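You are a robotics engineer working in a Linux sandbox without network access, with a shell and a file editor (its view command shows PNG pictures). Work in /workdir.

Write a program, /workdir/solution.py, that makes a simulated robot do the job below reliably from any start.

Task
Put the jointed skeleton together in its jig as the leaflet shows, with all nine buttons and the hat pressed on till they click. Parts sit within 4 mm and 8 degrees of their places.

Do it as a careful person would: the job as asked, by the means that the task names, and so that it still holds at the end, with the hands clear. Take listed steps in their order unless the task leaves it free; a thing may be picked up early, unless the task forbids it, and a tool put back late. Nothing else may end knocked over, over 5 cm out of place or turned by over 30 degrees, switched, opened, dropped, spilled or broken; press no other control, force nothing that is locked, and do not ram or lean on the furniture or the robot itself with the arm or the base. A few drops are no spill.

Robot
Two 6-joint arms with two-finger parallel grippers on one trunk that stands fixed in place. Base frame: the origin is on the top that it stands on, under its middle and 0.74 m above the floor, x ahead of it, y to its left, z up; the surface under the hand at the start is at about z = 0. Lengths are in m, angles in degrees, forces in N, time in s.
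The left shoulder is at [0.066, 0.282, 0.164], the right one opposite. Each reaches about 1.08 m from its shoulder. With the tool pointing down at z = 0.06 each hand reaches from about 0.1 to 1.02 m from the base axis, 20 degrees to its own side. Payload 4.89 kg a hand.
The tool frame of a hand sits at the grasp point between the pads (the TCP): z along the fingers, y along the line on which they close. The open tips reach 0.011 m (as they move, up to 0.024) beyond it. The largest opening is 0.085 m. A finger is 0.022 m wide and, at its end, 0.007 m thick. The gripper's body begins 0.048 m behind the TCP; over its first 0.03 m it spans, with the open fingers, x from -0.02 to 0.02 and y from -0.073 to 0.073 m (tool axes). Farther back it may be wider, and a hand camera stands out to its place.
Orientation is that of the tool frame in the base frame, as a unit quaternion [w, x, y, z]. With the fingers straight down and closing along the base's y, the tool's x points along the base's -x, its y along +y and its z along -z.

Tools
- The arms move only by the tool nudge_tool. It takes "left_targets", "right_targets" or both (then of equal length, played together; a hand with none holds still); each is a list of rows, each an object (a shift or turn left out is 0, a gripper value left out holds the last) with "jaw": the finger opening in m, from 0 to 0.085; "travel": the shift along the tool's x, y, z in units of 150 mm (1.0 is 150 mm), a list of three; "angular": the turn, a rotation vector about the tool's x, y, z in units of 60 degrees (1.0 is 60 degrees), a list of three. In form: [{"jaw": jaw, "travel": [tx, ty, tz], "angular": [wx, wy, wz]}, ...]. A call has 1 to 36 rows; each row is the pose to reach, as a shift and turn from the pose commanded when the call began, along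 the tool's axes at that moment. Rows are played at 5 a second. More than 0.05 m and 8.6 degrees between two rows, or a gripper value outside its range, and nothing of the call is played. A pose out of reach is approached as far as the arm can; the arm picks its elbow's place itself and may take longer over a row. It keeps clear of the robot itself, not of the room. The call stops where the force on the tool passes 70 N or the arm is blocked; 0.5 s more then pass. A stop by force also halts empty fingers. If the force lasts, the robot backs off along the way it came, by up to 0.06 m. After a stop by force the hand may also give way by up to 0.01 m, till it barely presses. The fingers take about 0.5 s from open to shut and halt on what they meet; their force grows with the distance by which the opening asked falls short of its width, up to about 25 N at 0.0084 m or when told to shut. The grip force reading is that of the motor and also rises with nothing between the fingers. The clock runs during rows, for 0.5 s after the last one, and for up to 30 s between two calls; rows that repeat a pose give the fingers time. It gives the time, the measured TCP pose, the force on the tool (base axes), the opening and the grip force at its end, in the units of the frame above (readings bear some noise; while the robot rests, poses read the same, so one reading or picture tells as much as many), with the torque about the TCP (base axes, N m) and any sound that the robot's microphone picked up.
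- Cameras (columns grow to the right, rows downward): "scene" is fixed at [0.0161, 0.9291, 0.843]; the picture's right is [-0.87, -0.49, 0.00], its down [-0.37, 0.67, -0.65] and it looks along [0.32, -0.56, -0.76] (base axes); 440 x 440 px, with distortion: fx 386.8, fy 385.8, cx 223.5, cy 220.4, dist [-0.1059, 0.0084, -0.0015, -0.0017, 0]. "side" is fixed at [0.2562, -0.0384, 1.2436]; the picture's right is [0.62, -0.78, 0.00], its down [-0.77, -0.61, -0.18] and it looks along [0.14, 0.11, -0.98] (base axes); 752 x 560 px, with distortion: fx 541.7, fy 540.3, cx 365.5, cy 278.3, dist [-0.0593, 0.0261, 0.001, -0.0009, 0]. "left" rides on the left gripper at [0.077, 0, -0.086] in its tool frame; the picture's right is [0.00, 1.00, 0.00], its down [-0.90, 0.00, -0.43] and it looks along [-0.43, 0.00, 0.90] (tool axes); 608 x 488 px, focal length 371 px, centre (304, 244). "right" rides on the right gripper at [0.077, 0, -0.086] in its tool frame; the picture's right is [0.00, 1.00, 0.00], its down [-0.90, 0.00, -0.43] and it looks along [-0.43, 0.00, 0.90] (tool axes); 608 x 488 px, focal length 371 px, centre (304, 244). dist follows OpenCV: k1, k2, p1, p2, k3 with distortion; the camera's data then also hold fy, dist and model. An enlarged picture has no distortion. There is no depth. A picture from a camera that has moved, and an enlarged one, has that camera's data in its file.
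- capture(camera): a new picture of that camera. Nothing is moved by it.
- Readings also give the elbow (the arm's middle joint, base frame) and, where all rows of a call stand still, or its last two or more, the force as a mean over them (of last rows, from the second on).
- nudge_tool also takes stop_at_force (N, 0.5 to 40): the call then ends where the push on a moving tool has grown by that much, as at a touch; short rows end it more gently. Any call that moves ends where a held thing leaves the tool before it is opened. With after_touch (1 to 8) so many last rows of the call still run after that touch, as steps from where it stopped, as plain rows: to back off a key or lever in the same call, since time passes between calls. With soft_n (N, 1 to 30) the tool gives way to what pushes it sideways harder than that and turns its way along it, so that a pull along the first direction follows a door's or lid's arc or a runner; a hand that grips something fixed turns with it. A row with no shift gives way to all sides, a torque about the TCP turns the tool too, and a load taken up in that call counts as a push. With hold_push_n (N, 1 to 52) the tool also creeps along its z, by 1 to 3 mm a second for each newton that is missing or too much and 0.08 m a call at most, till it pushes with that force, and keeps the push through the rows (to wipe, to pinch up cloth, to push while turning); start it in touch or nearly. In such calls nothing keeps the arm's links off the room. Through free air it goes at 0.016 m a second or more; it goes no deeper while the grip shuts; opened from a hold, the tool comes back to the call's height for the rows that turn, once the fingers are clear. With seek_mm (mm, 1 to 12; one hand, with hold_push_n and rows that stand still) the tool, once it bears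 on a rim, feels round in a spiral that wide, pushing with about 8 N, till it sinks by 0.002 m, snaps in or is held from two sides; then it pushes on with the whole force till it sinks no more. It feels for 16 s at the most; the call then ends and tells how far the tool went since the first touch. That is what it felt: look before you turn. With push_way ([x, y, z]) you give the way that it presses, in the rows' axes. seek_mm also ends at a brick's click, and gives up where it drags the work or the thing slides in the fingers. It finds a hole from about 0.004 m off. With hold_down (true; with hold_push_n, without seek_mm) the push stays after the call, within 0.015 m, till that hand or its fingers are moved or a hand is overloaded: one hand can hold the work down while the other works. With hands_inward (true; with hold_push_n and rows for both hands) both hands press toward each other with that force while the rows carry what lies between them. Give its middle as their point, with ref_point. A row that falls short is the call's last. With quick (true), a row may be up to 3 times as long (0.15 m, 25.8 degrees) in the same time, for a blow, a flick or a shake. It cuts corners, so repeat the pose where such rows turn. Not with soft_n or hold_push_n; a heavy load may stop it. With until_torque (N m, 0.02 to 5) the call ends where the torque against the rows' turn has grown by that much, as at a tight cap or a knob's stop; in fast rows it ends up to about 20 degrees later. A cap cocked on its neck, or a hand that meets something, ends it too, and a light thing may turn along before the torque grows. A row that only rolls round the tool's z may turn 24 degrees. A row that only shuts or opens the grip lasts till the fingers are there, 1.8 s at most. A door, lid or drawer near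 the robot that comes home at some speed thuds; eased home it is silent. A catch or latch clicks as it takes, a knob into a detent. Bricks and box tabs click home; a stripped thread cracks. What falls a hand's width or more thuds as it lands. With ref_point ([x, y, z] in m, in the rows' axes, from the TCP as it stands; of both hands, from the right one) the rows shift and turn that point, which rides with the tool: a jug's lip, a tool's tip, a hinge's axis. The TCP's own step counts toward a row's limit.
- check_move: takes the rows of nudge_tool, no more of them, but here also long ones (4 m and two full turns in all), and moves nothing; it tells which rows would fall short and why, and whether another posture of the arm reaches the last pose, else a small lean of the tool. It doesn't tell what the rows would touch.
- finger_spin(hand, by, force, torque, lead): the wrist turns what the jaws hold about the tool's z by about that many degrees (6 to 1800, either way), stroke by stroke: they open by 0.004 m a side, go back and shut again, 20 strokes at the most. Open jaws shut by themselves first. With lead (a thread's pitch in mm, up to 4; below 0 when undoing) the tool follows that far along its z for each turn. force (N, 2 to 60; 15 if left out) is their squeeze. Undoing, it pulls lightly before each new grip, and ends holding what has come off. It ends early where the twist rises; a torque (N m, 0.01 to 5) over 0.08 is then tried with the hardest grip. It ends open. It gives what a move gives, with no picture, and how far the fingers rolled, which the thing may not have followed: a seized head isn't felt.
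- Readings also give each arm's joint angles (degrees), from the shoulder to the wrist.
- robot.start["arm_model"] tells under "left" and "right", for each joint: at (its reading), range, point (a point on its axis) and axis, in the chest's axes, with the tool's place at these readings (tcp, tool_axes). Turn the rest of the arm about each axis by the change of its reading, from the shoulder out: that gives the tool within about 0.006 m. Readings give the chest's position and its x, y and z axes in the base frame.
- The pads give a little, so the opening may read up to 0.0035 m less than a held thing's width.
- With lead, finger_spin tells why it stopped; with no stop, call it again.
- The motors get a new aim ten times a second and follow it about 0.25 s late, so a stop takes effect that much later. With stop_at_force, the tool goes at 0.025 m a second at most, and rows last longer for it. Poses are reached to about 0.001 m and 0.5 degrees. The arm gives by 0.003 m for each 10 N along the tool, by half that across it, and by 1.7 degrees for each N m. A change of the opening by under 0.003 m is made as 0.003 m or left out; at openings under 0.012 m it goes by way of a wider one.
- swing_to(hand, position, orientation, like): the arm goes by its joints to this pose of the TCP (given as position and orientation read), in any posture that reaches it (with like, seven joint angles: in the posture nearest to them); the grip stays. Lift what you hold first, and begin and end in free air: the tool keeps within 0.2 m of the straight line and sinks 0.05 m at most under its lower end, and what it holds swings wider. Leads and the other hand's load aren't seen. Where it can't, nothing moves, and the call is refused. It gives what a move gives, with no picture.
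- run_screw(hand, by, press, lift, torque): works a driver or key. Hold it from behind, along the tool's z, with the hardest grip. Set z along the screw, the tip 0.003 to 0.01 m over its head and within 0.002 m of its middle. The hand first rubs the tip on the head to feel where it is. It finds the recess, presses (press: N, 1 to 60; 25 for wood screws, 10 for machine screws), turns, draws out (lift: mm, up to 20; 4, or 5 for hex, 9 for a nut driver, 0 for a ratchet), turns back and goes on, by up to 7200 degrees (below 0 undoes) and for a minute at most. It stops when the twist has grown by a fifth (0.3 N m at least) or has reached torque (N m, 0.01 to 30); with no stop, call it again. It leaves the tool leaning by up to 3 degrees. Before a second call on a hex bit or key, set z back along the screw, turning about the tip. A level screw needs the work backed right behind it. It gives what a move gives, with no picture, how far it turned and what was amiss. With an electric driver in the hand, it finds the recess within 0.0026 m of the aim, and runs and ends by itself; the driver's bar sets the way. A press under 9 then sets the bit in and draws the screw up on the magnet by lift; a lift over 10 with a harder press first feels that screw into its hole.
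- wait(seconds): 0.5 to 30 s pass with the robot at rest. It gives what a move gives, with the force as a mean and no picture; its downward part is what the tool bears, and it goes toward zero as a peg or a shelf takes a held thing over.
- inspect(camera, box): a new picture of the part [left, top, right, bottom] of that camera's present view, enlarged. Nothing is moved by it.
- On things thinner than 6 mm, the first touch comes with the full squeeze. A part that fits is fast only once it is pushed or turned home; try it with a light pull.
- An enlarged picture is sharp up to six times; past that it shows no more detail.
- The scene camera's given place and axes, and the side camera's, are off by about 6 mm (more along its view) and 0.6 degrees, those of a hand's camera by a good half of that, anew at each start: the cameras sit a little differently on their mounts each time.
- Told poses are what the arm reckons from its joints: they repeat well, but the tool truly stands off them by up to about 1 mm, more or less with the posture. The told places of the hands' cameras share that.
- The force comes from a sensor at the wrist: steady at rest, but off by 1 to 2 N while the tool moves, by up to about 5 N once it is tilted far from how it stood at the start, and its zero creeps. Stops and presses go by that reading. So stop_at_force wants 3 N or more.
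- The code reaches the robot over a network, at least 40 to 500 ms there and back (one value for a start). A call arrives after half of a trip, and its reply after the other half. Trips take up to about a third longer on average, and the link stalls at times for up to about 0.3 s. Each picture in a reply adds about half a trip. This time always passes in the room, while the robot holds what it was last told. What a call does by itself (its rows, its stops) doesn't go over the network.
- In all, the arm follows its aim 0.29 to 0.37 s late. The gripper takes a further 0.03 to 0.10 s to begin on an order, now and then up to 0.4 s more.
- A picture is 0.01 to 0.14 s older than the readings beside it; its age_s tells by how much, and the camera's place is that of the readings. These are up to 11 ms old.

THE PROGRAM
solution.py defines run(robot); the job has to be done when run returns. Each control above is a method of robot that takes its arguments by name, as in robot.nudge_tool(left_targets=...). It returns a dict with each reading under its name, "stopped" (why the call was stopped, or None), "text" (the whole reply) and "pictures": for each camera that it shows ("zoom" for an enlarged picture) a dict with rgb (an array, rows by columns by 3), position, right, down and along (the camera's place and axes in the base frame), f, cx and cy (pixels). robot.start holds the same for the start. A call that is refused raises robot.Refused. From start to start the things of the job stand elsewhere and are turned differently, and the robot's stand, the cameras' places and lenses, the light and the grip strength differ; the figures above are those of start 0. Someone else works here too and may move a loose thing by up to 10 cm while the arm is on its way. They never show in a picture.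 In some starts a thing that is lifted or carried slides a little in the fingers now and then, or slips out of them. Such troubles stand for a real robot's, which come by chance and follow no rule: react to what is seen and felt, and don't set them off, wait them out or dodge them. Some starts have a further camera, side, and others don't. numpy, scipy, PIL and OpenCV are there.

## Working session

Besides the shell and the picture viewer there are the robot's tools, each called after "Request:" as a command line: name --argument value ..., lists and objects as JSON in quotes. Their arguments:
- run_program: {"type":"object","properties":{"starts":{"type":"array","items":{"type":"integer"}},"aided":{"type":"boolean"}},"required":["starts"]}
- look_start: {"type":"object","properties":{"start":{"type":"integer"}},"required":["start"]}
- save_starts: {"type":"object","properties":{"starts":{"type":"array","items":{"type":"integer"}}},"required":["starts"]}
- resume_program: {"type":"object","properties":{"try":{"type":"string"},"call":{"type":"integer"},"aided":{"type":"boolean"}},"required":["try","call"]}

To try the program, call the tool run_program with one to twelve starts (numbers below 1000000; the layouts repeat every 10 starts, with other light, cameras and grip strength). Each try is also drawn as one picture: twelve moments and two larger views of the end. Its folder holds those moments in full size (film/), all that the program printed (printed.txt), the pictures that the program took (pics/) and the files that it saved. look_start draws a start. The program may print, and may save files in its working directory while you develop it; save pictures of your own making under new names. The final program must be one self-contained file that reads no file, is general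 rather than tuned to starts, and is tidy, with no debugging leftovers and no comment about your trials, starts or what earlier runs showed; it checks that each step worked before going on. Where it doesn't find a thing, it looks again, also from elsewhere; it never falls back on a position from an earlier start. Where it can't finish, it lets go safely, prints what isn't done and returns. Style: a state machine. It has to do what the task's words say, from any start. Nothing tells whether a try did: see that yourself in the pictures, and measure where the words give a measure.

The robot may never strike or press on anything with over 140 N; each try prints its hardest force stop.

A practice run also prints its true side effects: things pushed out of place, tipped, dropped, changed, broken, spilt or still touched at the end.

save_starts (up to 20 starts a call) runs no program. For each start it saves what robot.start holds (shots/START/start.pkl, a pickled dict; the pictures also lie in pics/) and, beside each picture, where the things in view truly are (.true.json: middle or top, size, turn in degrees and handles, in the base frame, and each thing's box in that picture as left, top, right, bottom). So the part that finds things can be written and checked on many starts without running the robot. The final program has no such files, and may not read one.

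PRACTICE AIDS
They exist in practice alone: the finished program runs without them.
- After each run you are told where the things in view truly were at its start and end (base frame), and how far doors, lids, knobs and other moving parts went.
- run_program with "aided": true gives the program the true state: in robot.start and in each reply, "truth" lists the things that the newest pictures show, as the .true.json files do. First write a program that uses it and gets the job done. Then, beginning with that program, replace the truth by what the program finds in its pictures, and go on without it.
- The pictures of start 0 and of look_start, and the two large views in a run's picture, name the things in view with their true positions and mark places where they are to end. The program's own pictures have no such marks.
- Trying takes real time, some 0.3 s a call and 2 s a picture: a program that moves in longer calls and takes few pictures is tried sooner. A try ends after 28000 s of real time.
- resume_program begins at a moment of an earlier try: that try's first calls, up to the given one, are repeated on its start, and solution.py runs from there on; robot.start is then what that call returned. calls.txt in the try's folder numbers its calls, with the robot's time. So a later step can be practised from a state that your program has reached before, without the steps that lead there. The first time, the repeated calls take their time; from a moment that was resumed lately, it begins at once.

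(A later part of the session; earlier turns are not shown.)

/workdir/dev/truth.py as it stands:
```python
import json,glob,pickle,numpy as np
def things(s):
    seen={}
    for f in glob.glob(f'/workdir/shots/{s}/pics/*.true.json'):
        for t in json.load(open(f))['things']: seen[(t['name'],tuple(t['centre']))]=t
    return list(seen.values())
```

```bash
cd /workdir; cat src/20_vision.py
```

```text
# ---------------------------------------------------------------- seeing

TABLE_AREA = np.array([(-0.06, -0.86), (0.8, 0.86)])
LEVEL = np.array([9, 9, 0.5, 1, 1, 200]) * MM          # how freely a fit may shift (m) and turn (rad) a part
LOOSE = np.array([15, 15, 8, 20, 20, 200]) * MM
ASKEW = np.array([9, 9, 6, 150, 150, 200]) * MM
SEATED = np.array([2, 2, 0.1, 0.5, 0.5, 40]) * MM


def tip_at(opening):
    """How far the fingertips reach beyond the TCP."""
    return np.interp(opening, (0.03, 0.045, 0.06, 0.085), (0.0238, 0.0218, 0.019, 0.011))


def finger_solids(opening):
    tip, inner = tip_at(opening), opening / 2 - 1.5 * MM
    pad = [(0.012, inner, tip + MM), (0.012, inner + 0.011, tip + MM), (0.012, inner + 0.017, tip - 0.016),
           (0.012, inner, tip - 0.04), (0.012, inner + 0.018, tip - 0.04)]
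    link = [(0.016, inner + 0.001, tip - 0.036), (0.012, inner + 0.031, tip - 0.042), (0.02, 0.006, -0.06), (0.01, 0.07, -0.07)]
    return [np.r_[np.multiply(part, (1, side, 1)), np.multiply(part, (-1, side, 1))]
            for part in (pad, link) for side in (1, -1)]


def camera_pose(data):
    pose = shift(*data["position"])
    pose[:3, :3] = Rotation.from_matrix(np.c_[data["right"], data["down"], data["along"]]).as_matrix()
    return pose


class Picture:
    """A picture from a hand's camera, with a mask of what the fingers and other things hide."""

    def __init__(self, data, correction):
        self.rgb = np.float32(data["rgb"])
        red, green, blue = cv2.split(self.rgb)
        self.tints = {"pale": red, "warm": red - blue, "orange": red - 0.6 * (green + blue),
                      "purple": np.log(self.rgb + 15) @ np.float32([120, -150, 30])}
        self.told = camera_pose(data)
        self.camera = self.told @ correction
        self.focal, self.centre = data["f"], np.array([data["cx"], data["cy"]]) - 0.5
        self.hidden = np.zeros(self.rgb.shape[:2], np.float32)

    def project(self, points):
        local = (points - self.camera[:3, 3]) @ self.camera[:3, :3]
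        return np.float32(self.centre + self.focal * local[..., :2] / np.maximum(local[..., 2:], 5 * MM))

    def pixel_size(self, point):
        return max((point - self.camera[:3, 3]) @ self.camera[:3, 2], 0.05) / self.focal

    def sample(self, image, points):
        return cv2.remap(image, self.project(points), None, cv2.INTER_LINEAR, borderMode=cv2.BORDER_REPLICATE)

    def shows(self, points):
        return cv2.remap(self.hidden, self.project(points), None, cv2.INTER_LINEAR, borderValue=1.0) == 0

    def behind(self, pose, solids):
        """The same picture, in which these convex solids hide what lies behind them."""
        other = copy(self)
        other.hidden = self.hidden.copy()
        for solid in solids:
            outline = cv2.convexHull(self.project(apply(pose, solid)))
            cv2.fillConvexPoly(other.hidden, np.int32(outline.round()), 1.0)
        return other

    def behind_things(self, things):
        return self.behind(np.eye(4), [apply(thing.pose, solid) for thing in things for solid in thing.shape.solids])

    def tint_for(self, shape, floor):
        """The tint in which a part stands out. On the table a button does so by its warmth, even in bright light."""
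        return self.tints["warm" if shape is BUTTON and floor < PLATE / 2 else shape.tint]

    def fall(self, points, tint):
        """How steeply a tint falls off along each row of points."""
        profiles = cv2.GaussianBlur(self.sample(tint, points), (7, 3), 1.2, sigmaY=0.6)
        return np.maximum(profiles[:, :-2] - profiles[:, 2:], 0) * self.shows(points[:, 1:-1])

    def edges(self, shape, pose, reach):
        """Looks for a shape's outline within reach of a pose. A wall that faces the camera shows two edges.

        Gives the outline points that have an edge, the normals of the planes of sight through these edges, the
        points' offsets from the planes, which of them face the camera, and how many points were in view.
        """
        rim, normals = apply(pose, shape.rim), shape.normals @ pose[:3, :3].T
        step = max(0.5 * self.pixel_size(rim.mean(0)), 0.1 * MM)
        count = int(np.ceil(reach / step)) + 3
        points = rim[:, None] + step * np.arange(-count, count + 1)[:, None] * normals[:, None]
        in_view = self.shows(points[:, count - 3:count + 4]).all(1)
        tint = self.tint_for(shape, pose[2, 3])
        fall = self.fall(points, tint)
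        facing = (((self.camera[:3, 3] - rim) * normals).sum(1) > 0) & (shape.wall > 0)
        fall[facing] += self.fall(points - shape.wall * pose[:3, 2], tint)[facing]
        nearness = 1 - 0.5 * np.linspace(-1, 1, fall.shape[1]) ** 2
        best = (fall * nearness)[:, 1:-1].argmax(1) + 1
        before, peak, after = (fall[np.arange(len(rim)), best + i] for i in (-1, 0, 1))
        offset = (best + 1 - count + np.clip((after - before) / (4 * peak - 2 * before - 2 * after + 1e-6), -1, 1)) * step
        found = in_view & (peak > max(3.0, 0.15 * np.percentile(peak, 70)))
        planes = np.cross(rim - self.camera[:3, 3], shape.tangents @ pose[:3, :3].T)
        planes /= (planes * normals).sum(1, keepdims=True)
        return rim[found], planes[found], offset[found], facing[found], in_view.sum()

    def fit(self, shape, pose, freedom=LEVEL, reach=4 * MM):
        """The thing of this shape that lies near a pose."""
        motion, match, share = align([(self, Thing(shape, pose))], freedom, reach)
        return Thing(shape, motion @ pose, match, share)

    def fit_or_askew(self, shape, pose, freedom, reach):
        """The same, but if the outline agrees much better with that of a part that lies askew, it gives that."""
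        level, askew = self.fit(shape, pose, freedom, reach), self.fit(shape, pose, ASKEW, 5 * MM)
        return replace(askew, askew=True) if askew.match > max(level.match + 0.1, 0.8) else level

    def shows_back(self, forearm):
        """Tells the back of a forearm from its face, which has a dark line along it."""
        u, v = np.meshgrid(np.linspace(-4, 4, 17) * MM, np.arange(-40, -20, 2) * MM)
        points = apply(forearm.pose, np.dstack([u, v, 0 * u + PLATE]))
        profiles = self.sample(self.rgb, points)[self.shows(points).all(1), :, 2]
        if len(profiles) < 3:
            return forearm.upside_down
        profile = np.median(profiles, 0)
        return profile.min() > 0.85 * min(profile[0], profile[-1])

    def has_colour(self, thing):
        """Tells a bone from its print on the jig, and a button from other round things, by how much yellower it is."""
        rim, normals = thing.shape.rim, thing.shape.normals
        inner, outer = (self.sample(self.rgb, apply(thing.pose, rim + way * normals)[None])[0] + 1 for way in (-3 * MM, 4 * MM))
        yellower = np.median(np.log(inner[:, 1] / inner[:, 2] * outer[:, 2] / outer[:, 1]))
        return thing.shape is HAT or yellower > (0.4 if thing.shape is BUTTON else 0.13)

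    def glare(self):
        """The mask of what is too bright to show much."""
        return cv2.morphologyEx(np.uint8(self.rgb[..., 2] > 215), cv2.MORPH_OPEN, np.ones((9, 9))) * (self.hidden == 0)

    def table_edge(self):
        """How far ahead the table ends, if the picture shows that."""
        x, y = np.meshgrid(np.arange(0.62, 0.9, 2 * MM), np.arange(-0.6, 0.6, 5 * MM))
        points = np.dstack([x, y, 0 * x])
        profiles = self.sample(self.tints["warm"], points)[self.shows(points).all(1)]
        return x[0, np.median(np.diff(profiles), 0).argmax()] if len(profiles) > 15 else None

    def search(self, shapes, floor=0.0, freedom=LEVEL, trust=0.8):
        """Finds the things of these shapes that lie at about the height of a floor."""
        cell = 2 * MM
        grid = np.stack(np.meshgrid(*(np.arange(low, high, cell) for low, high in TABLE_AREA.T)), -1)
        found = []
        for shape in shapes:
            points = np.dstack([grid, np.full(grid.shape[:2], floor + shape.height)])
            in_view = np.uint8(self.shows(points))
            left, top, width, height = cv2.boundingRect(in_view)
            if min(width, height) < 10:
                continue
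            crop = np.s_[top:top + height, left:left + width]
            blur = 0.4 * cell / self.pixel_size(points[crop].mean((0, 1)))
            view = self.sample(cv2.GaussianBlur(self.tint_for(shape, floor), (0, 0), blur), points[crop])
            slope = np.dstack(np.gradient(cv2.GaussianBlur(view, (0, 0), 0.8))[::-1])
            slope *= cv2.erode(in_view[crop], np.ones((3, 3)))[..., None] / (np.linalg.norm(slope, axis=2, keepdims=True) + 4)
            for row, column, yaw in best_matches(slope, shape, cell):
                pose = flat(*grid[crop][row, column], floor, yaw) @ shift(*-shape.middle[:2], 0)
                found.append(self.fit(shape, pose, freedom, 3 * MM + shape.radius / 30))
        return [thing for thing in found if thing.trust > trust]


def best_matches(slope, shape, cell):
    """The cells and turns at which a shape's outline agrees best with a field of edge directions."""
    size = int(shape.radius / cell) + 2
    yaws = np.arange(0, 360 / shape.symmetry, 360 / np.ceil(shape.radius / (1.2 * MM)))
    rim, normals, scores = shape.rim[shape.level] - shape.middle, shape.normals[shape.level], []
    for yaw in yaws:
        columns, rows = np.int32(apply(turn("z", yaw), rim)[:, :2].T / cell + size + 0.5)
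        kernel = np.zeros((2 * size + 1, 2 * size + 1, 2), np.float32)
        np.add.at(kernel, (rows, columns), apply(turn("z", yaw), -normals)[:, :2] / len(rows))
        scores.append(sum(cv2.filter2D(slope[..., i], -1, kernel[..., i], borderType=cv2.BORDER_CONSTANT) for i in (0, 1)))
    best = np.max(scores, 0)
    peaks = np.argwhere((best > 0.33) & (best == cv2.dilate(best, np.ones((7, 7)))))
    peaks = sorted(peaks, key=lambda peak: -best[tuple(peak)])[:KIT.get(shape, 1) + 8]
    return [(row, column, yaws[np.argmax([score[row, column] for score in scores])]) for row, column in peaks]


def align(sights, freedom, reach):
    """Moves things together until their outlines lie on the edges of their pictures.

    Gives the motion, the share of the outlines in view that then has an edge, and the share that is in view.
    """
    middle = np.mean([thing.middle for _, thing in sights], 0)
    grain = max(0.6 * sights[0][0].pixel_size(middle), 0.25 * MM)
    stiffness = np.diag(np.r_[freedom, 0.2 * grain] ** -2.0)
    motion, gone = np.eye(4), np.zeros(7)
    for reach in np.maximum(reach * np.array([1, 1, 0.6, 0.4, 0.25, 0.15, 0.15]), 1.5 * grain):
        *columns, in_view = zip(*(picture.edges(thing.shape, motion @ thing.pose, reach) for picture, thing in sights))
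        points, planes, offsets, facing = (np.concatenate(column) for column in columns)
        pivot = apply(motion, middle)
        slopes = np.c_[planes, np.cross(points - pivot, planes), np.ones(len(points))]
        step = robust_step(slopes, offsets - gone[6], max(reach / 3, 0.5 * grain) * (1 + facing), stiffness, gone)
        motion = shift(*pivot) @ twist(step) @ shift(*-pivot) @ motion
        gone += step
    matched = (np.abs(offsets - gone[6]) < 1.5 * grain).sum()
    return motion, matched / max(sum(in_view), 15), sum(in_view) / sum(len(thing.shape.rim) for _, thing in sights)


def robust_step(slopes, offsets, noise, stiffness, gone):
    """A least-squares step that gives little weight to stray edges and is held back by a prior."""
    step = np.zeros(len(gone))
    for _ in range(4):
        weights = 1 / (noise ** 2 + (offsets - slopes @ step) ** 2) / 4
        step = np.linalg.solve(slopes.T * weights @ slopes + stiffness, slopes.T * weights @ offsets - stiffness @ gone)
    return step


def distinct(things):
    """Of things that overlap, keeps the one that was seen best."""
    kept = []
    for thing in sorted(things, key=lambda thing: -thing.trust):
        near = [other for other in kept if np.linalg.norm(other.middle - thing.middle) < other.shape.radius + thing.shape.radius]
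        if not any(other.overlaps(thing) for other in near):
            kept.append(thing)
    return kept


def calibrate(pictures, jig):
    """Finds how a hand's camera really sits, and the jig with it, from pictures of the jig's print."""
    correction, jig, gone = np.eye(4), levelled(jig), np.zeros(13)
    stiffness = np.diag((np.array([5, 5, 5, 10, 10, 10, 50, 50, 0.01, 2, 2, 100, 0.1]) * MM) ** -2.0)
    for round_ in range(8):
        slopes, offsets = [], []
        middle = apply(jig, JIG.middle)
        for picture in pictures:
            picture.camera = picture.told @ correction
            seen = picture.fit(JIG, jig, LOOSE, 12 * MM).pose if round_ < 3 else jig
            points, planes, offset, *_ = picture.edges(JIG, seen, 2 * MM)
            offset += ((points - apply(jig @ inverse(seen), points)) * planes).sum(1)
            local, sights = apply(inverse(picture.camera), points), planes @ picture.camera[:3, :3]
            slopes.append(np.c_[-sights, -np.cross(local, sights), planes, np.cross(points - middle, planes), np.ones(len(points))])
            offsets.append(offset - gone[12])
        step = robust_step(np.concatenate(slopes), np.concatenate(offsets), 3 * MM if round_ < 2 else 0.4 * MM, stiffness, gone)
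        correction = correction @ twist(step)
        jig = shift(*middle) @ twist(step[6:]) @ shift(*-middle) @ jig
        gone += step
    for picture in pictures:
        picture.camera = picture.told @ correction
    return correction, jig, np.mean(np.abs(np.concatenate(offsets)) < 0.7 * MM)
```

```bash
cd /workdir; cat src/30_model.py src/40_arm.py src/50_grips.py
```

```text
# ---------------------------------------------------------------- the robot's shape

BASE = np.array([0.06, 0.42, 0.164])          # the left arm's; the right arm is its mirror image
UPPER, FORE, WRIST, ASIDE, TOOL = 0.425, 0.392, 0.1, 0.134, 0.242
HAND_BALLS = np.array(                        # x, y, z and radius in the tool's frame
    [(0, 0, z, 0.04) for z in (-0.26, -0.22, -0.18, -0.14, -0.1)]
    + [(0.082, 0, -0.099, 0.02), (-0.042, 0, -0.105, 0.018)]
    + [(0, y, z, 0.016) for y in (-0.055, 0.055) for z in (-0.085, -0.06)]
    + [(0, y, -0.035, 0.016) for y in (-0.03, 0.03)]
    + [(0, y, z, 0.011) for y in (-0.016, 0.016) for z in (-0.01, 0.014)])
FINGER_BALLS = HAND_BALLS[:, 2] > -0.02
POST = [((0, 0, 0), (0, 0, 0.02), 0.05), ((0, 0, 0), (0, 0, 0.16), 0.025),
        ((0, 0, 0.16), (-0.1, 0, 0.16), 0.04), ((-0.08, 0, 0.16), (-0.35, 0, 0.9), 0.035)]
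POST = [np.array(column, float)[None] for column in zip(*POST)]
ROW_SHIFT, ROW_TURN = 0.04, 7.5
SELF_GAP, ROOM_GAP, AMPLE = 0.018, 0.004, 0.018       # the gaps to keep, and what is ample beyond them
CAP_GAP = 0.025                                       # the forearm's end has corners that its capsule doesn't cover
LEAST_SELF_GAP = 0.007                                # where nothing else will do, and the robot allows it
RESTS = np.array([(heading, 0.33, 0.32, 0, 0, 0) for heading in (60, 105, 160)], float)


def mirror_of(side):
    return np.array([1.0, 1.0 if side == "left" else -1.0, 1.0, 1.0])


def posture_of(side, pose):
    """An arm's posture: heading, reach of the wrist, height of the TCP, and the wrist's three angles."""
    mirror = mirror_of(side)
    pose = pose * mirror * mirror[:, None]
    wrist = pose[..., :3, 3] - TOOL * pose[..., :3, 2] - BASE
    radius = np.maximum(np.hypot(wrist[..., 0], wrist[..., 1]), ASIDE + MM)
    heading = np.degrees(np.arctan2(wrist[..., 1], wrist[..., 0]) + np.arcsin(ASIDE / radius))
    angles = Rotation.from_matrix((turn("z", -heading) @ pose @ DOWN)[..., :3, :3]).as_euler("YXZ", degrees=True)
    return np.stack([wrap(heading), np.sqrt(radius ** 2 - ASIDE ** 2), pose[..., 2, 3], *angles.T], -1)


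class Figure:
    """An arm in a series of postures: its tool poses, its links as capsules, and which postures exist."""

    def __init__(self, side, postures):
        heading, reach, height, pitch, roll, spin = np.atleast_2d(postures).T
        plane = turn("z", heading)
        ahead, across, up = (plane[:, :3, i] for i in range(3))
        tool = plane @ turn("y", pitch) @ turn("x", roll) @ turn("z", spin) @ DOWN
        rise = height - TOOL * tool[:, 2, 2] - BASE[2]
        out = reach - WRIST * np.cos(np.radians(pitch))
        high = rise + WRIST * np.sin(np.radians(pitch))
        cosine = (out ** 2 + high ** 2 - UPPER ** 2 - FORE ** 2) / (2 * UPPER * FORE)
        bend = np.arccos(np.clip(cosine, -1, 1))
        lean = np.arctan2(out, high) - np.arctan2(FORE * np.sin(bend), UPPER + FORE * np.cos(bend))

        def at(along, aside, above):
            return BASE + np.reshape(along, (-1, 1)) * ahead - aside * across + np.reshape(above, (-1, 1)) * up

        elbow = UPPER * np.sin(lean), UPPER * np.cos(lean)
        centre = at(reach, ASIDE, rise)
        knuckle = at(out, ASIDE, high)
        tool[:, :3, 3] = centre + TOOL * tool[:, :3, 2]
        mirror = mirror_of(side)
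        links = [(at(0, 0, -0.164), at(0, 0, -0.1), 0.075), (at(0, 0, -0.1), at(0, 0, 0.02), 0.06),
                 (at(0, 0.038, 0), at(0, 0.158, 0), 0.06), (at(0, 0.138, 0), at(elbow[0], 0.138, elbow[1]), 0.05),
                 (at(elbow[0], 0.027, elbow[1]), at(elbow[0], 0.147, elbow[1]), 0.07),
                 (at(elbow[0], 0.007, elbow[1]), at(out, 0.007, high), 0.038),
                 (at(out, -0.013, high), knuckle, 0.05), (knuckle - 0.2 * (centre - knuckle), centre, 0.04),
                 (centre, tool[:, :3, 3] - 0.07 * tool[:, :3, 2], 0.07)]
        self.starts = np.stack([link[0] for link in links], 1) * mirror[:3]
        self.ends = np.stack([link[1] for link in links], 1) * mirror[:3]
        self.radii = np.array([link[2] for link in links])
        self.tool = tool * mirror * mirror[:, None]
        bend, lean = np.degrees(bend), np.degrees(lean)
        self.possible = ((bend > 25) & (bend < 162) & (np.abs(lean) < 93) & (np.abs(heading) < 168)
                         & (np.abs(spin) < 171) & (np.abs(roll) < 65) & (lean + bend - pitch < 268))

    def link_balls(self, link, count):
        steps = np.linspace(0, 1, count)[:, None]
        start, end = self.starts[:, link, None], self.ends[:, link, None]
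        return start + steps * (end - start), np.full(count, self.radii[link])

    def tool_balls(self, balls):
        return balls[:, :3] @ self.tool[:, :3, :3].transpose(0, 2, 1) + self.tool[:, None, :3, 3], balls[:, 3]


def gap_between(balls, starts, ends, radii):
    """Least gap between balls and capsules, for each posture."""
    centres, sizes = balls
    gaps = segment_distance(centres[:, :, None], starts[:, None], ends[:, None]) - sizes[:, None] - radii
    return gaps.min((1, 2))


def join(*groups):
    return np.concatenate([group[0] for group in groups], 1), np.concatenate([group[1] for group in groups])


class Room:
    """Tells how much room an arm has, and finds ways for it."""

    def __init__(self):
        self.leaflet = None
        self.wall = 0.7                       # how far ahead there is room

    def furniture_gap(self, balls):
        centres, sizes = balls
        x, y, z = np.moveaxis(apply(shift(-0.46, 0, 0) if self.leaflet is None else inverse(self.leaflet), centres), -1, 0)
        beside = -1.0 if self.leaflet is None else np.abs(y) - LEAFLET_WIDTH / 2
        ahead = z * np.cos(np.radians(LEAFLET_SLOPE)) - x * np.sin(np.radians(LEAFLET_SLOPE))
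        above = z - LEAFLET_HEIGHT * np.sin(np.radians(LEAFLET_SLOPE))
        return (np.minimum(np.maximum(np.maximum(ahead, beside), above), self.wall - centres[..., 0]) - sizes).min(1)

    def clearance(self, side, postures, idle, load=None):
        """The room to spare in each posture, while the other arm stands in the posture idle; below 0 won't do."""
        arm, other = Figure(side, postures), Figure(opposite(side), idle)
        hand, cap = arm.tool_balls(HAND_BALLS), arm.link_balls(6, 3)
        wrist = join(hand, cap, arm.link_balls(7, 2))
        whole = join(wrist, arm.link_balls(3, 6), arm.link_balls(4, 3), arm.link_balls(5, 7))
        own = np.min([gap_between(wrist, arm.starts[:, :4], arm.ends[:, :4], arm.radii[:4]), gap_between(whole, *POST),
                      gap_between(whole, other.starts, other.ends, other.radii)], 0)
        gaps = [np.maximum(own - SELF_GAP, (own - LEAST_SELF_GAP) / 5),
                self.furniture_gap(whole) - ROOM_GAP, self.furniture_gap(cap) - CAP_GAP,
                (hand[0][..., 2] - hand[1])[:, ~FINGER_BALLS].min(1) - PEG_TOP,
                (cap[0][..., 2] - cap[1]).min(1) - JIG_TOP - PEG_TOP - CAP_GAP]
        if load is not None:
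            balls = arm.tool_balls(load)
            gaps += [self.furniture_gap(balls), gap_between(balls, *POST)]
            gaps += [gap_between(balls, figure.starts[:, :4], figure.ends[:, :4], arm.radii[:4]) for figure in (arm, other)]
        return np.where(arm.possible, np.min(gaps, 0), -1.0)

    def routes(self, side, start, goal, idle, load=None):
        """Series of tool poses that lead from one posture to another; first those that are low, short and roomy."""
        direct = leg(side, start, goal)
        if self.clearance(side, direct, idle, load).min() > AMPLE:
            yield Figure(side, direct).tool
        ways = [direct]
        for height in (0, 0.2, 0.36):
            for reach in (None, 0.3, 0.4, 0.5):
                vias = [np.r_[end[0], reach or end[1], max(height, end[2]), end[3:]] for end in (start, goal)]
                for corners in ([start, *vias, goal], [start, vias[0], goal], [start, vias[1], goal]):
                    ways.append(np.concatenate([leg(side, a, b) for a, b in zip(corners, corners[1:])]))
        least = min(self.clearance(side, np.array([start, goal]), idle, load).min(), 0) - 2 * MM
        costs = []
        for postures in ways:
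            spare = self.clearance(side, postures, idle, load)
            tight = np.maximum(1 - spare / AMPLE, 0)
            costs.append(len(postures) + 8 * (tight ** 2).sum() + 30 * postures[:, 2].max() if spare.min() > least else np.inf)
        for index in np.argsort(costs)[:12]:
            if costs[index] < np.inf:
                yield Figure(side, ways[index]).tool


def opposite(side):
    return "right" if side == "left" else "left"


def leg(side, start, goal):
    """Postures after start up to goal, a row apart."""
    tool = Figure(side, np.linspace(start, goal, 9)).tool
    strides = np.linalg.norm(np.diff(tool[:, :3, 3], axis=0), axis=1) / ROW_SHIFT
    turns = Rotation.from_matrix(tool[1:, :3, :3] @ tool[:-1, :3, :3].transpose(0, 2, 1)).magnitude() / np.radians(ROW_TURN)
    return np.linspace(start, goal, int(8 * max(strides.max(), turns.max())) + 2)[1:]


# ---------------------------------------------------------------- moving an arm

class Setback(Exception):
    """Something didn't go as planned."""


class Cramped(Setback):
    """An arm fell short of a pose, since it keeps clear of the robot itself."""


def deeper(tool, depth):
    """A tool pose moved along the fingers."""
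    return tool @ shift(0, 0, depth)


class Arm:
    def __init__(self, robot, side):
        self.robot, self.side = robot, side
        self.clicked = False
        self.read(robot.start)
        self.aim = self.pose                              # the pose that the arm was last told
        self.lens = robot.start["pictures"][side]
        self.mount = inverse(self.pose) @ camera_pose(self.lens)
        self.correction = np.eye(4)                       # from the camera's told pose to its true one

    def read(self, reply):
        w, *axis = reply[f"{self.side}_orientation"]
        self.pose = shift(*reply[f"{self.side}_position"])
        self.pose[:3, :3] = Rotation.from_quat([*axis, w]).as_matrix()
        self.opening = reply[f"{self.side}_width"]
        self.clicked |= any(sound in str(reply.get("heard")) for sound in ("snap", "click"))

    @property
    def posture(self):
        return posture_of(self.side, self.aim)

    def targets(self, poses, jaw=None):
        """Tool poses as the rows of a call."""
        rows, last = [], np.zeros(3)
        for pose in poses:
            step = untwist(inverse(self.aim) @ pose)
            angles = np.degrees(step[3:])
            if np.linalg.norm(angles - last) > 180:
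                angles *= 1 - 360 / np.linalg.norm(angles)
            rows.append({"travel": (step[:3] / 0.15).tolist(), "angular": (angles / 60).tolist()})
            last = angles
        if jaw is not None:
            rows[0]["jaw"] = float(jaw)
        return {f"{self.side}_targets": rows}

    def allows(self, poses):
        """Asks the robot whether the arm can go through these tool poses."""
        picks = np.unique(np.linspace(0, len(poses) - 1, 36).round().astype(int))
        return "fall short" not in self.robot.check_move(**self.targets([poses[i] for i in picks]))["text"]

    def play(self, poses, jaw=None, **options):
        """Goes through tool poses. Gives the reason if the robot stopped on the way, else None."""
        for first in range(0, len(poses), 20):
            batch = poses[first:first + 20]
            reply = self.robot.nudge_tool(**self.targets(batch, jaw), **options)
            self.read(reply)
            self.aim = self.pose if reply["stopped"] else batch[-1]
            if reply["stopped"]:
                return reply["stopped"]
        return None

    def follow(self, poses, jaw=None):
        """Goes through tool poses in free air, and comes to rest."""
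        stopped = self.play([*poses, poses[-1]], jaw)
        error = np.linalg.norm((self.pose - poses[-1])[:3, 3])
        if error > 3 * MM or angle_between(self.pose, poses[-1]) > 2:
            self.aim = self.pose
        if stopped:
            raise Setback(stopped)
        if error > 15 * MM:
            raise Cramped(f"the {self.side} arm fell short")

    def line(self, goal, stride):
        step = untwist(inverse(self.aim) @ goal)
        count = int(max(np.linalg.norm(step[:3]) / stride, np.degrees(np.linalg.norm(step[3:])) / ROW_TURN)) + 1
        return [self.aim @ twist(step * (i + 1) / count) for i in range(count)]

    def retreat(self, height, stride=0.015):
        """Draws the hand back along its fingers until it is so much higher."""
        self.follow(self.line(raised(self.aim, height), stride))

    def settle(self, goal):
        """Goes to a pose and takes out what the joints fall short by."""
        self.follow(self.line(goal, 0.02))
        for _ in range(3):
            error = untwist(inverse(self.pose) @ goal)
            if np.linalg.norm(error[:2]) < 0.35 * MM and np.degrees(np.linalg.norm(error[3:])) < 0.5:
                break
            self.follow([self.aim @ twist(0.85 * error)])

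    def feel(self, goal, force, stride=2 * MM):
        """Goes slowly along the fingers as far as a goal, unless it meets this force, and ends barely pressing."""
        start = self.aim
        stopped = self.play(self.line(deeper(start, self.short_of(goal)), stride), stop_at_force=force)
        reached = deeper(start, (inverse(start) @ self.pose)[2, 3])
        if stopped:
            self.aim = reached
        elif self.short_of(goal) > MM:
            self.play([reached])

    def short_of(self, goal):
        """How far a tool pose still lies ahead of the fingers."""
        return (inverse(self.pose) @ goal)[2, 3]

    def grip(self, opening):
        self.play([self.aim] * 2, opening)

    def picture(self, point=None, radius=None):
        """A picture of all that the camera sees, or an enlarged one of what lies round a point."""
        if point is None:
            return self.develop(self.robot.capture(camera=self.side)["pictures"][self.side])
        x, y, depth = apply(inverse(self.pose @ self.mount @ self.correction), point)
        focal = self.lens["f"] / depth
        return self.enlarge(self.lens["cx"] + focal * x, self.lens["cy"] + focal * y, focal * radius)

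    def enlarge(self, column, row, radius):
        size = np.array(self.lens["rgb"].shape[1::-1])
        half = size / 2 * np.clip(2 * radius / size[1], 0.2, 1)
        middle = np.clip((column, row), half, size - half)
        box = [int(value) for value in np.r_[middle - half, middle + half].round()]
        return self.develop(self.robot.inspect(camera=self.side, box=box)["pictures"]["zoom"])

    def develop(self, data):
        return Picture(data, self.correction).behind(self.pose, finger_solids(self.opening))


def raised(tool, height):
    """Tool poses drawn back along the fingers until they are so much higher."""
    tool = tool.copy()
    tool[..., :3, 3] += height * tool[..., :3, 2] / tool[..., 2:3, 2]
    return tool


# ---------------------------------------------------------------- ways to hold the parts

PLAY = 3.5 * MM                                           # between a part and each open finger


@dataclass(eq=False)
class Grip:
    hold: np.ndarray                                      # the tool's pose in the part's frame
    width: float
    direct: bool                                          # the part need not be taken anew for what comes next
    cost: float

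    @property
    def opening(self):
        return self.width + 2 * PLAY

    @property
    def fingers(self):
        """Points on the ends of the open fingers, in the part's frame."""
        tip, inner = tip_at(self.opening), self.opening / 2
        return apply(self.hold, [(x, side * (inner + out), tip - up) for x in (-0.011, 0, 0.011) for side in (1, -1)
                                 for out, up in ((0, 0), (0.007, 0), (0.012, 0.005), (0.014, 0.018))])


def grips_at(u, v, directions, width, direct=False, height=1.5, cost=0.0):
    """Grips that pinch a part at a place of its drawing, upright or, to get it out of a corner, leaning."""
    grips = []
    for direction in directions:
        for yaw in (direction - 90, direction + 90):
            for lean in (0, -15, 15, -30, 30, -45, 45):
                corner = 0.011 * np.sin(np.radians(abs(lean)))
                pinch = -0.011 * np.sign(lean) * min(abs(lean) / 40, 0.9)
                hold = flat(u * MM, v * MM, height * MM + corner - abs(pinch) * corner / 0.011, yaw) @ turn("y", lean) @ DOWN
                hold = hold @ shift(-pinch, 0, -tip_at(width * MM))
                grips.append(Grip(hold, width * MM, direct and not lean, cost + abs(lean) / 10))
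    return grips


def peg_grips(shape):
    return [grip for peg in shape.pegs for grip in grips_at(*peg[:2] / MM, range(0, 180, 30), 6, height=9.5, cost=4)]


def link_grips(half):
    shaft = grips_at(0, 0, [0], 13.7, True) + [grip for v in (9, -9) for grip in grips_at(0, v, [0], 13.7, cost=1)]
    return shaft + [grip for end in (1, -1) for direction in (0, 28, -28)
                    for grip in grips_at(-7 * end * np.sin(np.radians(direction)), end * (half + 7 * np.cos(np.radians(direction))),
                                         [direction], 22, cost=3)]


GRIPS = {
    RIB_CAGE: grips_at(0, -97, [0], 16, True) + peg_grips(RIB_CAGE),
    FOREARM: grips_at(0, -24.5, [0], 13.6, True) + grips_at(0, -36, [0], 13.6, cost=1) + peg_grips(FOREARM),
    UPPER_ARM: link_grips(33),
    THIGH: link_grips(41),
    SKULL: grips_at(0, 0, [0], 22, True) + grips_at(0, 46, [0, 26, -26], 54, cost=1),
    HAT: grips_at(0, 12, [90], 36.2, True) + grips_at(0, 19, [0], 33.5, cost=2),
    BUTTON: grips_at(0, 0, range(0, 180, 15), 16, True, height=3),
}
GRIPS.update({shin: grips_at(0, -28, [0], 13.6, True) + grips_at(0, -44, [0], 13.6, cost=1) + peg_grips(shin)
              for shin in (LEFT_SHIN, RIGHT_SHIN)})
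GRIPS.update({back: [replace(grip, direct=grip.hold[1, 2] < -0.6 and grip.hold[2, 0] < 0) for grip in GRIPS[bone] if grip.width > 0.01]
              for bone, back in BACKS.items()})           # to be turned over, it is held leaning far towards its peg
```

```bash
cd /workdir; cat dev/debug.py; cat dev/mkresume.py; cat dev/seg.sh; ls runs | tail -15; grep -n "check:" runs/032_start74/log.txt | head -20
```

```text
# ================================================================ DEBUG LAYER
import pickle, time, traceback
np.set_printoptions(suppress=True, precision=2, linewidth=200)
_LOG=open('log.txt','w',buffering=1); _print=print
def print(*a,**k):
    own=traceback.extract_stack(limit=2)[0].name in ('call','g','align','_note','_run')
    _print(*(() if own else ('!!',f'#{_SPY.n}')),*a,**k,file=_LOG)
    if not own: _print(*a,**k)
_T0=time.time(); _N=[0]; _PICS=[]; _FITS=[]
def _p(pose): return f"({pose[0,3]*1e3:.1f},{pose[1,3]*1e3:.1f},{pose[2,3]*1e3:.1f} y{yaw_of(pose):.1f} t{min(tilt_of(pose),180-tilt_of(pose)):.1f})"
class _Spy:
    def __init__(s, r): s._r=r; s.start=r.start; s.Refused=r.Refused; s.n=0; s.clock=0
    def __getattr__(s, name):
        def call(**kw):
            if s.n>1500 or time.time()-_T0>3600: raise SystemError('debug guard')
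            s.n+=1; o=getattr(s._r,name)(**kw)
            if name in ('capture','inspect'):
                _N[0]=s.n; return o
            if name=='check_move':
                if 'every row' not in o['text']: print(f"    #{s.n} check: {len(list(kw.values())[0])} rows: {o['text'][:150]}")
                return o
            side='left' if 'left_targets' in kw or kw.get('hand')=='left' else 'right'
            opts={k:v for k,v in kw.items() if 'targets' not in k}
            extra={k:v for k,v in o.items() if k not in ('head pan, tilt','text','pictures','stopped','clock','chest position','chest axes') and not k.startswith(('left','right','stopped','hardest press','stops so far'))}
            if 'out of reach' in o['text']: print('    #%d'%s.n,[l for l in o['text'].split('\n') if 'out of reach' in l][0][:200])
            if opts or extra or o.get('stopped') or VERBOSE:
                st=(o.get('stopped') or ''); st='STOP' if 'as much as was asked' in st else st[:200]
                print(f"    #{s.n} {side[0]} n={len(kw.get(side+'_targets',[]))} {list(opts.values())} -> p={np.array(o.get(side+'_position'))*1e3} F={o.get(side+'_contact_force')} w={o.get(side+'_width')} {extra or ''} {st}")
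            s.clock=o.get('clock'); return o
        return call
VERBOSE=False
def _wrap_state(name):
    f=getattr(Job,name)
    def g(self,*a):
        if name=='choose':
            T=self.table
            _STATES[_SPY.n]=dict(jig=T.jig,leaflet=self.room.leaflet,wall=self.room.wall,extent=T.extent,side=self.arm.side,loose=[(t.shape.name,t.pose,t.match,t.share,t.askew) for t in T.loose],fitted={k:t.pose for k,t in T.fitted.items()},corr={k:a.correction for k,a in self.arms.items()},aim={k:a.aim for k,a in self.arms.items()},mount={k:a.mount for k,a in self.arms.items()})
            n0=_SPY.n
        r=f(self,*a)
        if name=='choose' and r==self.approach:
            p=self.plan; print(f"[{_SPY.clock}s @{n0} {time.time()-_T0:.0f}s] {self.step}: {p.arm.side} at {_p(p.thing.pose)} offers={p.offers} lean={180-tilt_of(p.grip.hold):.0f} w={p.grip.width*1e3:.0f} idle={p.idle[0]} cost={p.cost:.1f}{' ASKEW' if p.thing.askew else ''}")
        if name=='survey':
            print('survey',_SPY.clock,f'{time.time()-_T0:.0f}s','jig',_p(self.table.jig),'leaflet',_p(self.room.leaflet),'wall',self.room.wall,[(a.side,untwist(a.correction)*1e3) for a in self.arms.values()])
            print('  counts',{k.name:len(self.table.lying(k)) for k in KIT if len(self.table.lying(k))!=KIT[k]} or 'complete')
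        if name in ('search','press','set_aside','recover','measure','look_nearby','turn_over','make_room'): print(f'  #{_SPY.n} {name} ->',r.__name__)
        if name=='insert': print(f'    insert done, clicked={self.arm.clicked}')
        return r
    g.__name__=name; setattr(Job,name,g)
_STATES={}
for _n in ('choose','survey','set_aside','recover','search','press','measure','look_nearby','turn_over','make_room'): _wrap_state(_n)
_align=align
def align(sights,freedom,reach):
    r=_align(sights,freedom,reach); fr=traceback.extract_stack(limit=5); who=[f.name for f in fr[:-1]]
    if not {'search','calibrate','<listcomp>','note_stray'}&set(who) and not ('remeasure' in who and 'fit_or_askew' in who):
        mid=np.mean([t.middle for _,t in sights],0); d=untwist(r[0]); R=_PICS[-1]['pose'][:3,:3]
        print(f"    pic#{_N[0]} {who[-2]}/{sights[0][1].shape.name if who[-1]=='fit' else 'assembly'}: d={(apply(r[0],mid)-mid)@R*1e3} rot={np.degrees(d[3:])@R} match={r[1]:.2f} share={r[2]:.2f}")
        _FITS.append((_N[0],[(next((k+' print' for k,v in PRINTS.items() if v is t.shape),t.shape.name),t.pose,r[0]@t.pose) for _,t in sights]))
    return r
_dev=Arm.develop
def _develop(self,data):
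    _PICS.append(dict(n=_N[0],side=self.side,pose=self.pose,opening=self.opening,corr=self.correction,data={k:v for k,v in data.items() if k!='rgb'})); return _dev(self,data)
Arm.develop=_develop
_feel=Arm.feel
def _note(self,goal,force,*a):
    _feel(self,goal,force,*a); print(f"       short {self.short_of(goal)*1e3:.1f} side {(inverse(self.pose)@goal)[:2,3]*1e3}")
Arm.feel=_note
_PREPARE=None
def run(robot): _run(robot)
def _run(robot):
    global _SPY
    _SPY=_Spy(robot)
    try: (_PREPARE(_SPY) if _PREPARE else Job(_SPY)).run()
    finally:
        print('END clock',_SPY.clock,'calls',_SPY.n,'pics',len(_PICS),f'{time.time()-_T0:.0f}s')
        pickle.dump(dict(states=_STATES,pics=_PICS,fits=_FITS),open('log.pkl','wb'))
import sys,pickle
import numpy as np
run,n=sys.argv[1],int(sys.argv[2]); n0=int(sys.argv[3]) if len(sys.argv)>3 else n
L=pickle.load(open(f'/workdir/runs/{run}/log.pkl','rb'))
if n not in L['states']: print(sorted(L['states'])); sys.exit(1)
S=L['states'][n]
def plain(x):
    if isinstance(x,np.ndarray): return x.tolist()
    if isinstance(x,dict): return {k:plain(v) for k,v in x.items()}
    if isinstance(x,(list,tuple)): return [plain(v) for v in x]
    if isinstance(x,np.generic): return x.item()
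    return x
open('/tmp/resume.py','w').write(f'''
_S={plain(S)!r}
_EXTRA=None
def _PREPARE(spy):
    A=np.array; spy.n={n0}+2
    spy.start=dict(spy.start,pictures={{s:spy._r.capture(camera=s)['pictures'][s] for s in ('left','right')}})
    job=Job(spy); shapes={{s.name:s for s in [*KIT,*BACKS.values()]}}; T=job.table
    T.jig=A(_S['jig']); job.room.leaflet=A(_S['leaflet']); job.room.wall=_S.get('wall',0.78); T.loose=[Thing(shapes[a],A(b),*c) for a,b,*c in _S['loose']]
    T.extent=A(_S['extent']) if 'extent' in _S else np.max([t.extent for t in (T.plate,*T.loose)],0)
    T.fitted={{k:Thing(STEPS[k],A(v)) for k,v in _S['fitted'].items()}}; job.arm=job.arms[_S.get('side','left')]
    for k,a in job.arms.items(): a.correction=A(_S['corr'][k]); a.aim=A(_S['aim'][k]) if {n0==n} else a.aim
    job.begin=(lambda: _EXTRA(job)) if _EXTRA else job.choose
    return job
''')
#!/bin/sh
# seg.sh RUN FROM TO
awk -v a=$2 -v b=$3 '{n=-1; if (match($0,/[#@][0-9]+/)) n=substr($0,RSTART+1,RLENGTH-1)+0; if(n>=0) cur=n; if(cur>=a&&cur<=b) print}' /workdir/runs/$1/log.txt | cut -c1-190
027_start50
028_start50
029_start50
030_start50
031_start69
032_start70
032_start71
032_start72
032_start73
032_start74
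032_start75
032_start76
032_start77
032_start78
032_start79
52:    #154 check: 31 rows: left hand would fall short: row 31 (row 31: the arm would meet the robot's body; short by 0.005 m and 0.0 degrees; no clear posture reaches the last p
53:    #156 check: 9 rows: left hand would fall short: row 9 (row 9: the arm would meet the robot's body; short by 0.005 m and 0.0 degrees; no clear posture reaches the last pos
62:    #176 check: 9 rows: left hand would fall short: row 9 (row 9: the arm would meet the robot's body; short by 0.005 m and 0.0 degrees; no clear posture reaches the last pos
63:    #178 check: 31 rows: left hand would fall short: row 31 (row 31: the arm would meet the robot's body; short by 0.005 m and 0.0 degrees; no clear posture reaches the last p
72:    #194 check: 9 rows: left hand would fall short: row 9 (row 9: the arm would meet the robot's body; short by 0.005 m and 0.0 degrees; no clear posture reaches the last pos
73:    #196 check: 31 rows: left hand would fall short: row 31 (row 31: the arm would meet the robot's body; short by 0.005 m and 0.0 degrees; no clear posture reaches the last p
82:    #215 check: 9 rows: left hand would fall short: row 9 (row 9: the arm would meet the robot's body; short by 0.005 m and 0.0 degrees; no clear posture reaches the last pos
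83:    #217 check: 31 rows: left hand would fall short: row 31 (row 31: the arm would meet the robot's body; short by 0.005 m and 0.0 degrees; no clear posture reaches the last p
92:    #236 check: 9 rows: left hand would fall short: row 9 (row 9: the arm would meet the robot's body; short by 0.005 m and 0.0 degrees; no clear posture reaches the last pos
93:    #238 check: 31 rows: left hand would fall short: row 31 (row 31: the arm would meet the robot's body; short by 0.005 m and 0.0 degrees; no clear posture reaches the last p
102:    #256 check: 9 rows: left hand would fall short: row 9 (row 9: the arm would meet the robot's body; short by 0.005 m and 0.0 degrees; no clear posture reaches the last pos
103:    #258 check: 31 rows: left hand would fall short: row 31 (row 31: the arm would meet the robot's body; short by 0.005 m and 0.0 degrees; no clear posture reaches the last p
112:    #277 check: 9 rows: left hand would fall short: row 9 (row 9: the arm would meet the robot's body; short by 0.005 m and 0.0 degrees; no clear posture reaches the last pos
113:    #279 check: 31 rows: left hand would fall short: row 31 (row 31: the arm would meet the robot's body; short by 0.005 m and 0.0 degrees; no clear posture reaches the last p
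122:    #295 check: 9 rows: left hand would fall short: row 9 (row 9: the arm would meet the robot's body; short by 0.005 m and 0.0 degrees; no clear posture reaches the last pos
123:    #297 check: 31 rows: left hand would fall short: row 31 (row 31: the arm would meet the robot's body; short by 0.005 m and 0.0 degrees; no clear posture reaches the last p
132:    #316 check: 9 rows: left hand would fall short: row 9 (row 9: the arm would meet the robot's body; short by 0.005 m and 0.0 degrees; no clear posture reaches the last pos
133:    #318 check: 31 rows: left hand would fall short: row 31 (row 31: the arm would meet the robot's body; short by 0.005 m and 0.0 degrees; no clear posture reaches the last p
142:    #337 check: 9 rows: left hand would fall short: row 9 (row 9: the arm would meet the robot's body; short by 0.005 m and 0.0 degrees; no clear posture reaches the last pos
143:    #339 check: 31 rows: left hand would fall short: row 31 (row 31: the arm would meet the robot's body; short by 0.005 m and 0.0 degrees; no clear posture reaches the last p
```

```bash
cd /workdir; sed -n 40,72p runs/032_start74/log.txt | cut -c1-330; echo; grep -n "fall short" runs/032_start7*/log.txt | cut -d: -f1 | sort | uniq -c
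```

```text
       short 2.3 side [ 0.39 -0.27]
    pic#135 check/assembly: d=[-0.01  0.04 -0.02] rot=[-0.01  0.    0.4 ] match=0.97 share=0.26
    pic#135 check/forearm: d=[-0.2   0.22 -1.15] rot=[-0.32  0.49 -0.03] match=0.95 share=0.96
    pic#135 check/forearm: d=[-0.59  0.23 -0.04] rot=[-0.   -0.   -0.02] match=0.94 share=0.96
[270.9s @135 451s] left shin: left at (239.8,526.9,0.0 y-168.9 t0.0) offers=0 lean=15 w=14 idle=60.0 cost=10.5
    pic#139 approach/left shin: d=[-0.81 -0.27  0.2 ] rot=[0.   0.01 0.02] match=0.97 share=1.00
    pic#139 approach/left shin: d=[-0.55 -0.28 -0.51] rot=[ 0.21  0.42 -0.08] match=0.97 share=1.00
    #145 l n=5 [6] -> p=[233.6 555.2  27.4] F=[-0.4, -1.5, 0.2] w=0.0207  
       short -0.0 side [0.42 0.35]
    #151 l n=12 [3] -> p=[280.4 534.1  27.2] F=[-0.8, -1.1, 0.5] w=0.0136  STOP
       short 7.9 side [-0.05  0.33]
  #153 set_aside -> choose
    #154 check: 31 rows: left hand would fall short: row 31 (row 31: the arm would meet the robot's body; short by 0.005 m and 0.0 degrees; no clear posture reaches the last p
    #156 check: 9 rows: left hand would fall short: row 9 (row 9: the arm would meet the robot's body; short by 0.005 m and 0.0 degrees; no clear posture reaches the last pos
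[296.0s @153 470s] left shin: left at (286.4,504.9,0.0 y-169.0 t0.0) offers=0 lean=15 w=14 idle=60.0 cost=9.9
    pic#161 approach/left shin: d=[-0.16 -0.55 -0.21] rot=[-0.02  0.    0.06] match=1.00 share=0.79
    pic#161 approach/left shin: d=[ 0.03 -0.55 -0.89] rot=[-0.28  0.85 -0.01] match=1.00 share=0.79
    #167 l n=5 [6] -> p=[280.6 534.6  27.1] F=[-0.4, -1.5, 0.4] w=0.0204  
       short -0.3 side [-0.08 -0.56]
    #173 l n=12 [3] -> p=[280.2 534.5  27. ] F=[-0.1, -1.5, 0.5] w=0.0136  STOP
       short 8.0 side [ 0.13 -0.43]
  #175 set_aside -> choose
    #176 check: 9 rows: left hand would fall short: row 9 (row 9: the arm would meet the robot's body; short by 0.005 m and 0.0 degrees; no clear posture reaches the last pos
    #178 check: 31 rows: left hand would fall short: row 31 (row 31: the arm would meet the robot's body; short by 0.005 m and 0.0 degrees; no clear posture reaches the last p
[315.3s @175 484s] left shin: left at (286.2,504.9,0.0 y-169.2 t0.0) offers=0 lean=15 w=14 idle=60.0 cost=9.9
    pic#182 approach/left shin: d=[-0.24 -0.46 -0.22] rot=[-0.01  0.    0.05] match=0.99 share=0.79
    pic#182 approach/left shin: d=[-0.06 -0.47 -0.92] rot=[-0.09  0.87  0.02] match=1.00 share=0.79
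    #185 l n=5 [6] -> p=[280.7 534.9  27.4] F=[-0.2, -1.0, -0.2] w=0.0204  
       short 0.1 side [-0.02 -0.3 ]
    #191 l n=12 [3] -> p=[280.2 534.5  27.2] F=[-0.5, -1.4, 0.5] w=0.0136  STOP
       short 7.8 side [ 0.06 -0.41]
  #193 set_aside -> choose
    #194 check: 9 rows: left hand would fall short: row 9 (row 9: the arm would meet the robot's body; short by 0.005 m and 0.0 degrees; no clear posture reaches the last pos

      3 runs/032_start70/log.txt
    162 runs/032_start71/log.txt
      6 runs/032_start73/log.txt
     44 runs/032_start74/log.txt
      1 runs/032_start77/log.txt
      2 runs/032_start78/log.txt
```

```bash
cd /workdir; cat dev/lib.py dev/show.py dev/crop.py; dev/seg.sh 032_start79 100 140
```

```text
import glob,sys,pickle,time
sys.path.insert(0,'/workdir/dev')
from truth import things as truth_things
for f in sorted(glob.glob('/workdir/src/*.py')):
    exec(compile(open(f).read(),f,'exec'))
def load(run,name,opening=0.085,corr=None):
    d=pickle.load(open(f'/workdir/runs/{run}/saved.pkl','rb'))[name]
    T=shift(*d['tcp']); T[:3,:3]=d['R']
    return Picture(d,np.eye(4) if corr is None else corr).behind(T,finger_solids(opening))
def draw(p,things,scale=1,labels=True):
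    im=np.uint8(p.rgb[:,:,::-1]*(1-0.35*p.hidden[...,None])+p.hidden[...,None]*(0,60,0)).copy()
    im=cv2.resize(im,None,fx=scale,fy=scale,interpolation=cv2.INTER_CUBIC)
    for t in things:
        for u in (p.project(apply(t.pose,t.shape.rim[::2]))+0.5)*scale-0.5:
            if 0<=u[0]<im.shape[1]-1 and 0<=u[1]<im.shape[0]-1: im[int(u[1]+.5),int(u[0]+.5)]=(0,255,0) if t.shape.name!='jig' else (255,255,0)
        if labels:
            u=p.project(t.middle)*scale; cv2.putText(im,f'{t.shape.name[:5]} {t.match:.2f}',(int(u[0]),int(u[1])),0,0.45,(0,0,255),1,cv2.LINE_AA)
    return im
def sheet(ims,cols,out,scale=1.0):
    ims=[cv2.resize(i,None,fx=scale,fy=scale,interpolation=cv2.INTER_AREA) for i in ims]
    while len(ims)%cols: ims.append(np.zeros_like(ims[0]))
    cv2.imwrite(out,np.vstack([np.hstack(ims[i:i+cols]) for i in range(0,len(ims),cols)]))
SHAPES={s.name:s for s in [*KIT,*BACKS.values(),JIG,LEAFLET]}|{k+' print':v for k,v in PRINTS.items()}
def runpic(run,n):
    L=pickle.load(open(f'/workdir/runs/{run}/log.pkl','rb')); e=[p for p in L['pics'] if p['n']==n][0]
    fs=sorted((f for f in glob.glob(f'/workdir/runs/{run}/pics/*.png') if '/000_' not in f),key=lambda f:int(f.split('/')[-1].split('_')[0]))
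    f=fs[[p['n'] for p in L['pics']].index(n)-len(L['pics'])]
    p=Picture(dict(e['data'],rgb=cv2.imread(f)[:,:,::-1]),e['corr']).behind(e['pose'],finger_solids(e['opening'])); p.tool=e['pose']; p.log=L
    p.fits=[Thing(SHAPES[s],b) for k,l in L.get('fits',[]) if k==n for s,a,b in l]; p.before=[Thing(SHAPES[s],a) for k,l in L.get('fits',[]) if k==n for s,a,b in l]
    return p
_RUNS={}
def runpic(run,n):
    if run not in _RUNS:
        L=pickle.load(open(f'/workdir/runs/{run}/log.pkl','rb'))
        _RUNS[run]=L,sorted((f for f in glob.glob(f'/workdir/runs/{run}/pics/*.png') if '/000_' not in f),key=lambda f:int(f.split('/')[-1].split('_')[0]))
    L,fs=_RUNS[run]; i=[p['n'] for p in L['pics']].index(n); e=L['pics'][i]; f=fs[i-len(L['pics'])]
    p=Picture(dict(e['data'],rgb=cv2.imread(f)[:,:,::-1]),e['corr']).behind(e['pose'],finger_solids(e['opening'])); p.tool=e['pose']; p.log=L; p.side=e['side']; p.opening=e['opening']
    p.fits=[Thing(SHAPES[s],b) for k,l in L.get('fits',[]) if k==n for s,a,b in l]; p.before=[Thing(SHAPES[s],a) for k,l in L.get('fits',[]) if k==n for s,a,b in l]
    return p
import re
def cases(runs,pattern):
    for run in runs:
        for l in open(f'/workdir/runs/{run}/log.txt'):
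            m=re.search(r'pic#(\d+) '+pattern,l)
            if m: yield run,int(m.group(1)),l.strip()
R19=['019_start%d'%s for s in (0,22,3,34,25,6,27,28,9)]
exec(open('/workdir/dev/lib.py').read())
# show.py run scale n...
run=sys.argv[1]; sc=float(sys.argv[2]); ims=[]
for n in sys.argv[3:]:
    r=run
    if ':' in n: r,n=n.split(':')
    p=runpic(r,int(n)); p.hidden*=0.3; im=draw(p,p.fits,labels=False); im=cv2.resize(im,(608,488)); cv2.putText(im,n,(5,20),0,0.6,(0,255,255),2); ims.append(im)
sheet(ims,min(len(ims),int(2.7/sc)),'/tmp/g.png',sc)
exec(open('/workdir/dev/lib.py').read())
# crop.py run x0 y0 x1 y1 scale n...
run=sys.argv[1]; x0,y0,x1,y1,sc=map(int,sys.argv[2:7]); ims=[]
for n in sys.argv[7:]:
    r=run
    if ':' in n: r,n=n.split(':')
    p=runpic(r,int(n)); p.hidden*=0.3; p.rgb=255*(p.rgb/255)**0.75; im=draw(p,p.fits,scale=sc,labels=False)[y0*sc:y1*sc,x0*sc:x1*sc].copy(); cv2.putText(im,n,(5,20),0,0.6,(0,255,255),2); ims.append(im)
sheet(ims,min(len(ims),max(1,1700//ims[0].shape[1])),'/tmp/g.png')
    #102 r n=5 [6] -> p=[ 606.  -338.7   25.7] F=[-0.3, 0.2, 0.4] w=0.0199  
       short 0.4 side [0.19 0.03]
    #106 r n=16 [] -> p=[257.8  50.9  73.7] F=[-0.1, 0.2, -0.4] w=0.0  stopped in row 15 (right hand): the held thing left the tool; the commanded pose is now the measured one
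!! #106 left forearm: stopped in row 15 (right hand): the held thing left the tool; the commanded pose is now the measured one
  #109 recover -> look_nearby
  #116 look_nearby -> choose
[257.0s @116 451s] left forearm: right at (503.7,203.8,0.1 y16.6 t0.0) offers=3 lean=0 w=14 idle=60.0 cost=1.3
    pic#119 approach/forearm: d=[ 1.73 -1.09 -0.38] rot=[ 0.   -0.   -0.18] match=0.94 share=0.83
    pic#119 approach/forearm: d=[ 2.38 -1.06 -1.7 ] rot=[-0.06  0.68 -0.16] match=0.94 share=0.83
    #122 r n=5 [6] -> p=[508.8 181.8  25. ] F=[0.1, -0.1, 0.4] w=0.0199  
       short -0.3 side [-0.19  0.23]
    pic#127 fit_or_askew/forearm: d=[ 0.3   0.15 -0.27] rot=[-0.04 -0.19  0.14] match=0.99 share=0.29
    pic#127 fit_or_askew/forearm: d=[ 0.58  0.15 -0.68] rot=[-0.41 -0.    0.15] match=1.00 share=0.29
    pic#127 sight/assembly: d=[-0.31 -0.23 -0.13] rot=[0.02 0.04 0.02] match=0.88 share=0.39
    #132 r n=7 [7] -> p=[246.4  53.2  34.5] F=[-1.2, -0.1, 6.1] w=0.0137  
       short 2.6 side [ 0.4  -0.28]
    pic#136 check/assembly: d=[-0.39 -0.11  0.  ] rot=[0.02 0.04 0.  ] match=0.91 share=0.42
    pic#136 check/forearm: d=[ 0.2   0.14 -1.99] rot=[0.04 0.65 0.28] match=0.95 share=0.80
    pic#136 check/forearm: d=[-0.76  0.11 -0.07] rot=[-0.   -0.01  0.26] match=0.95 share=0.81
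```

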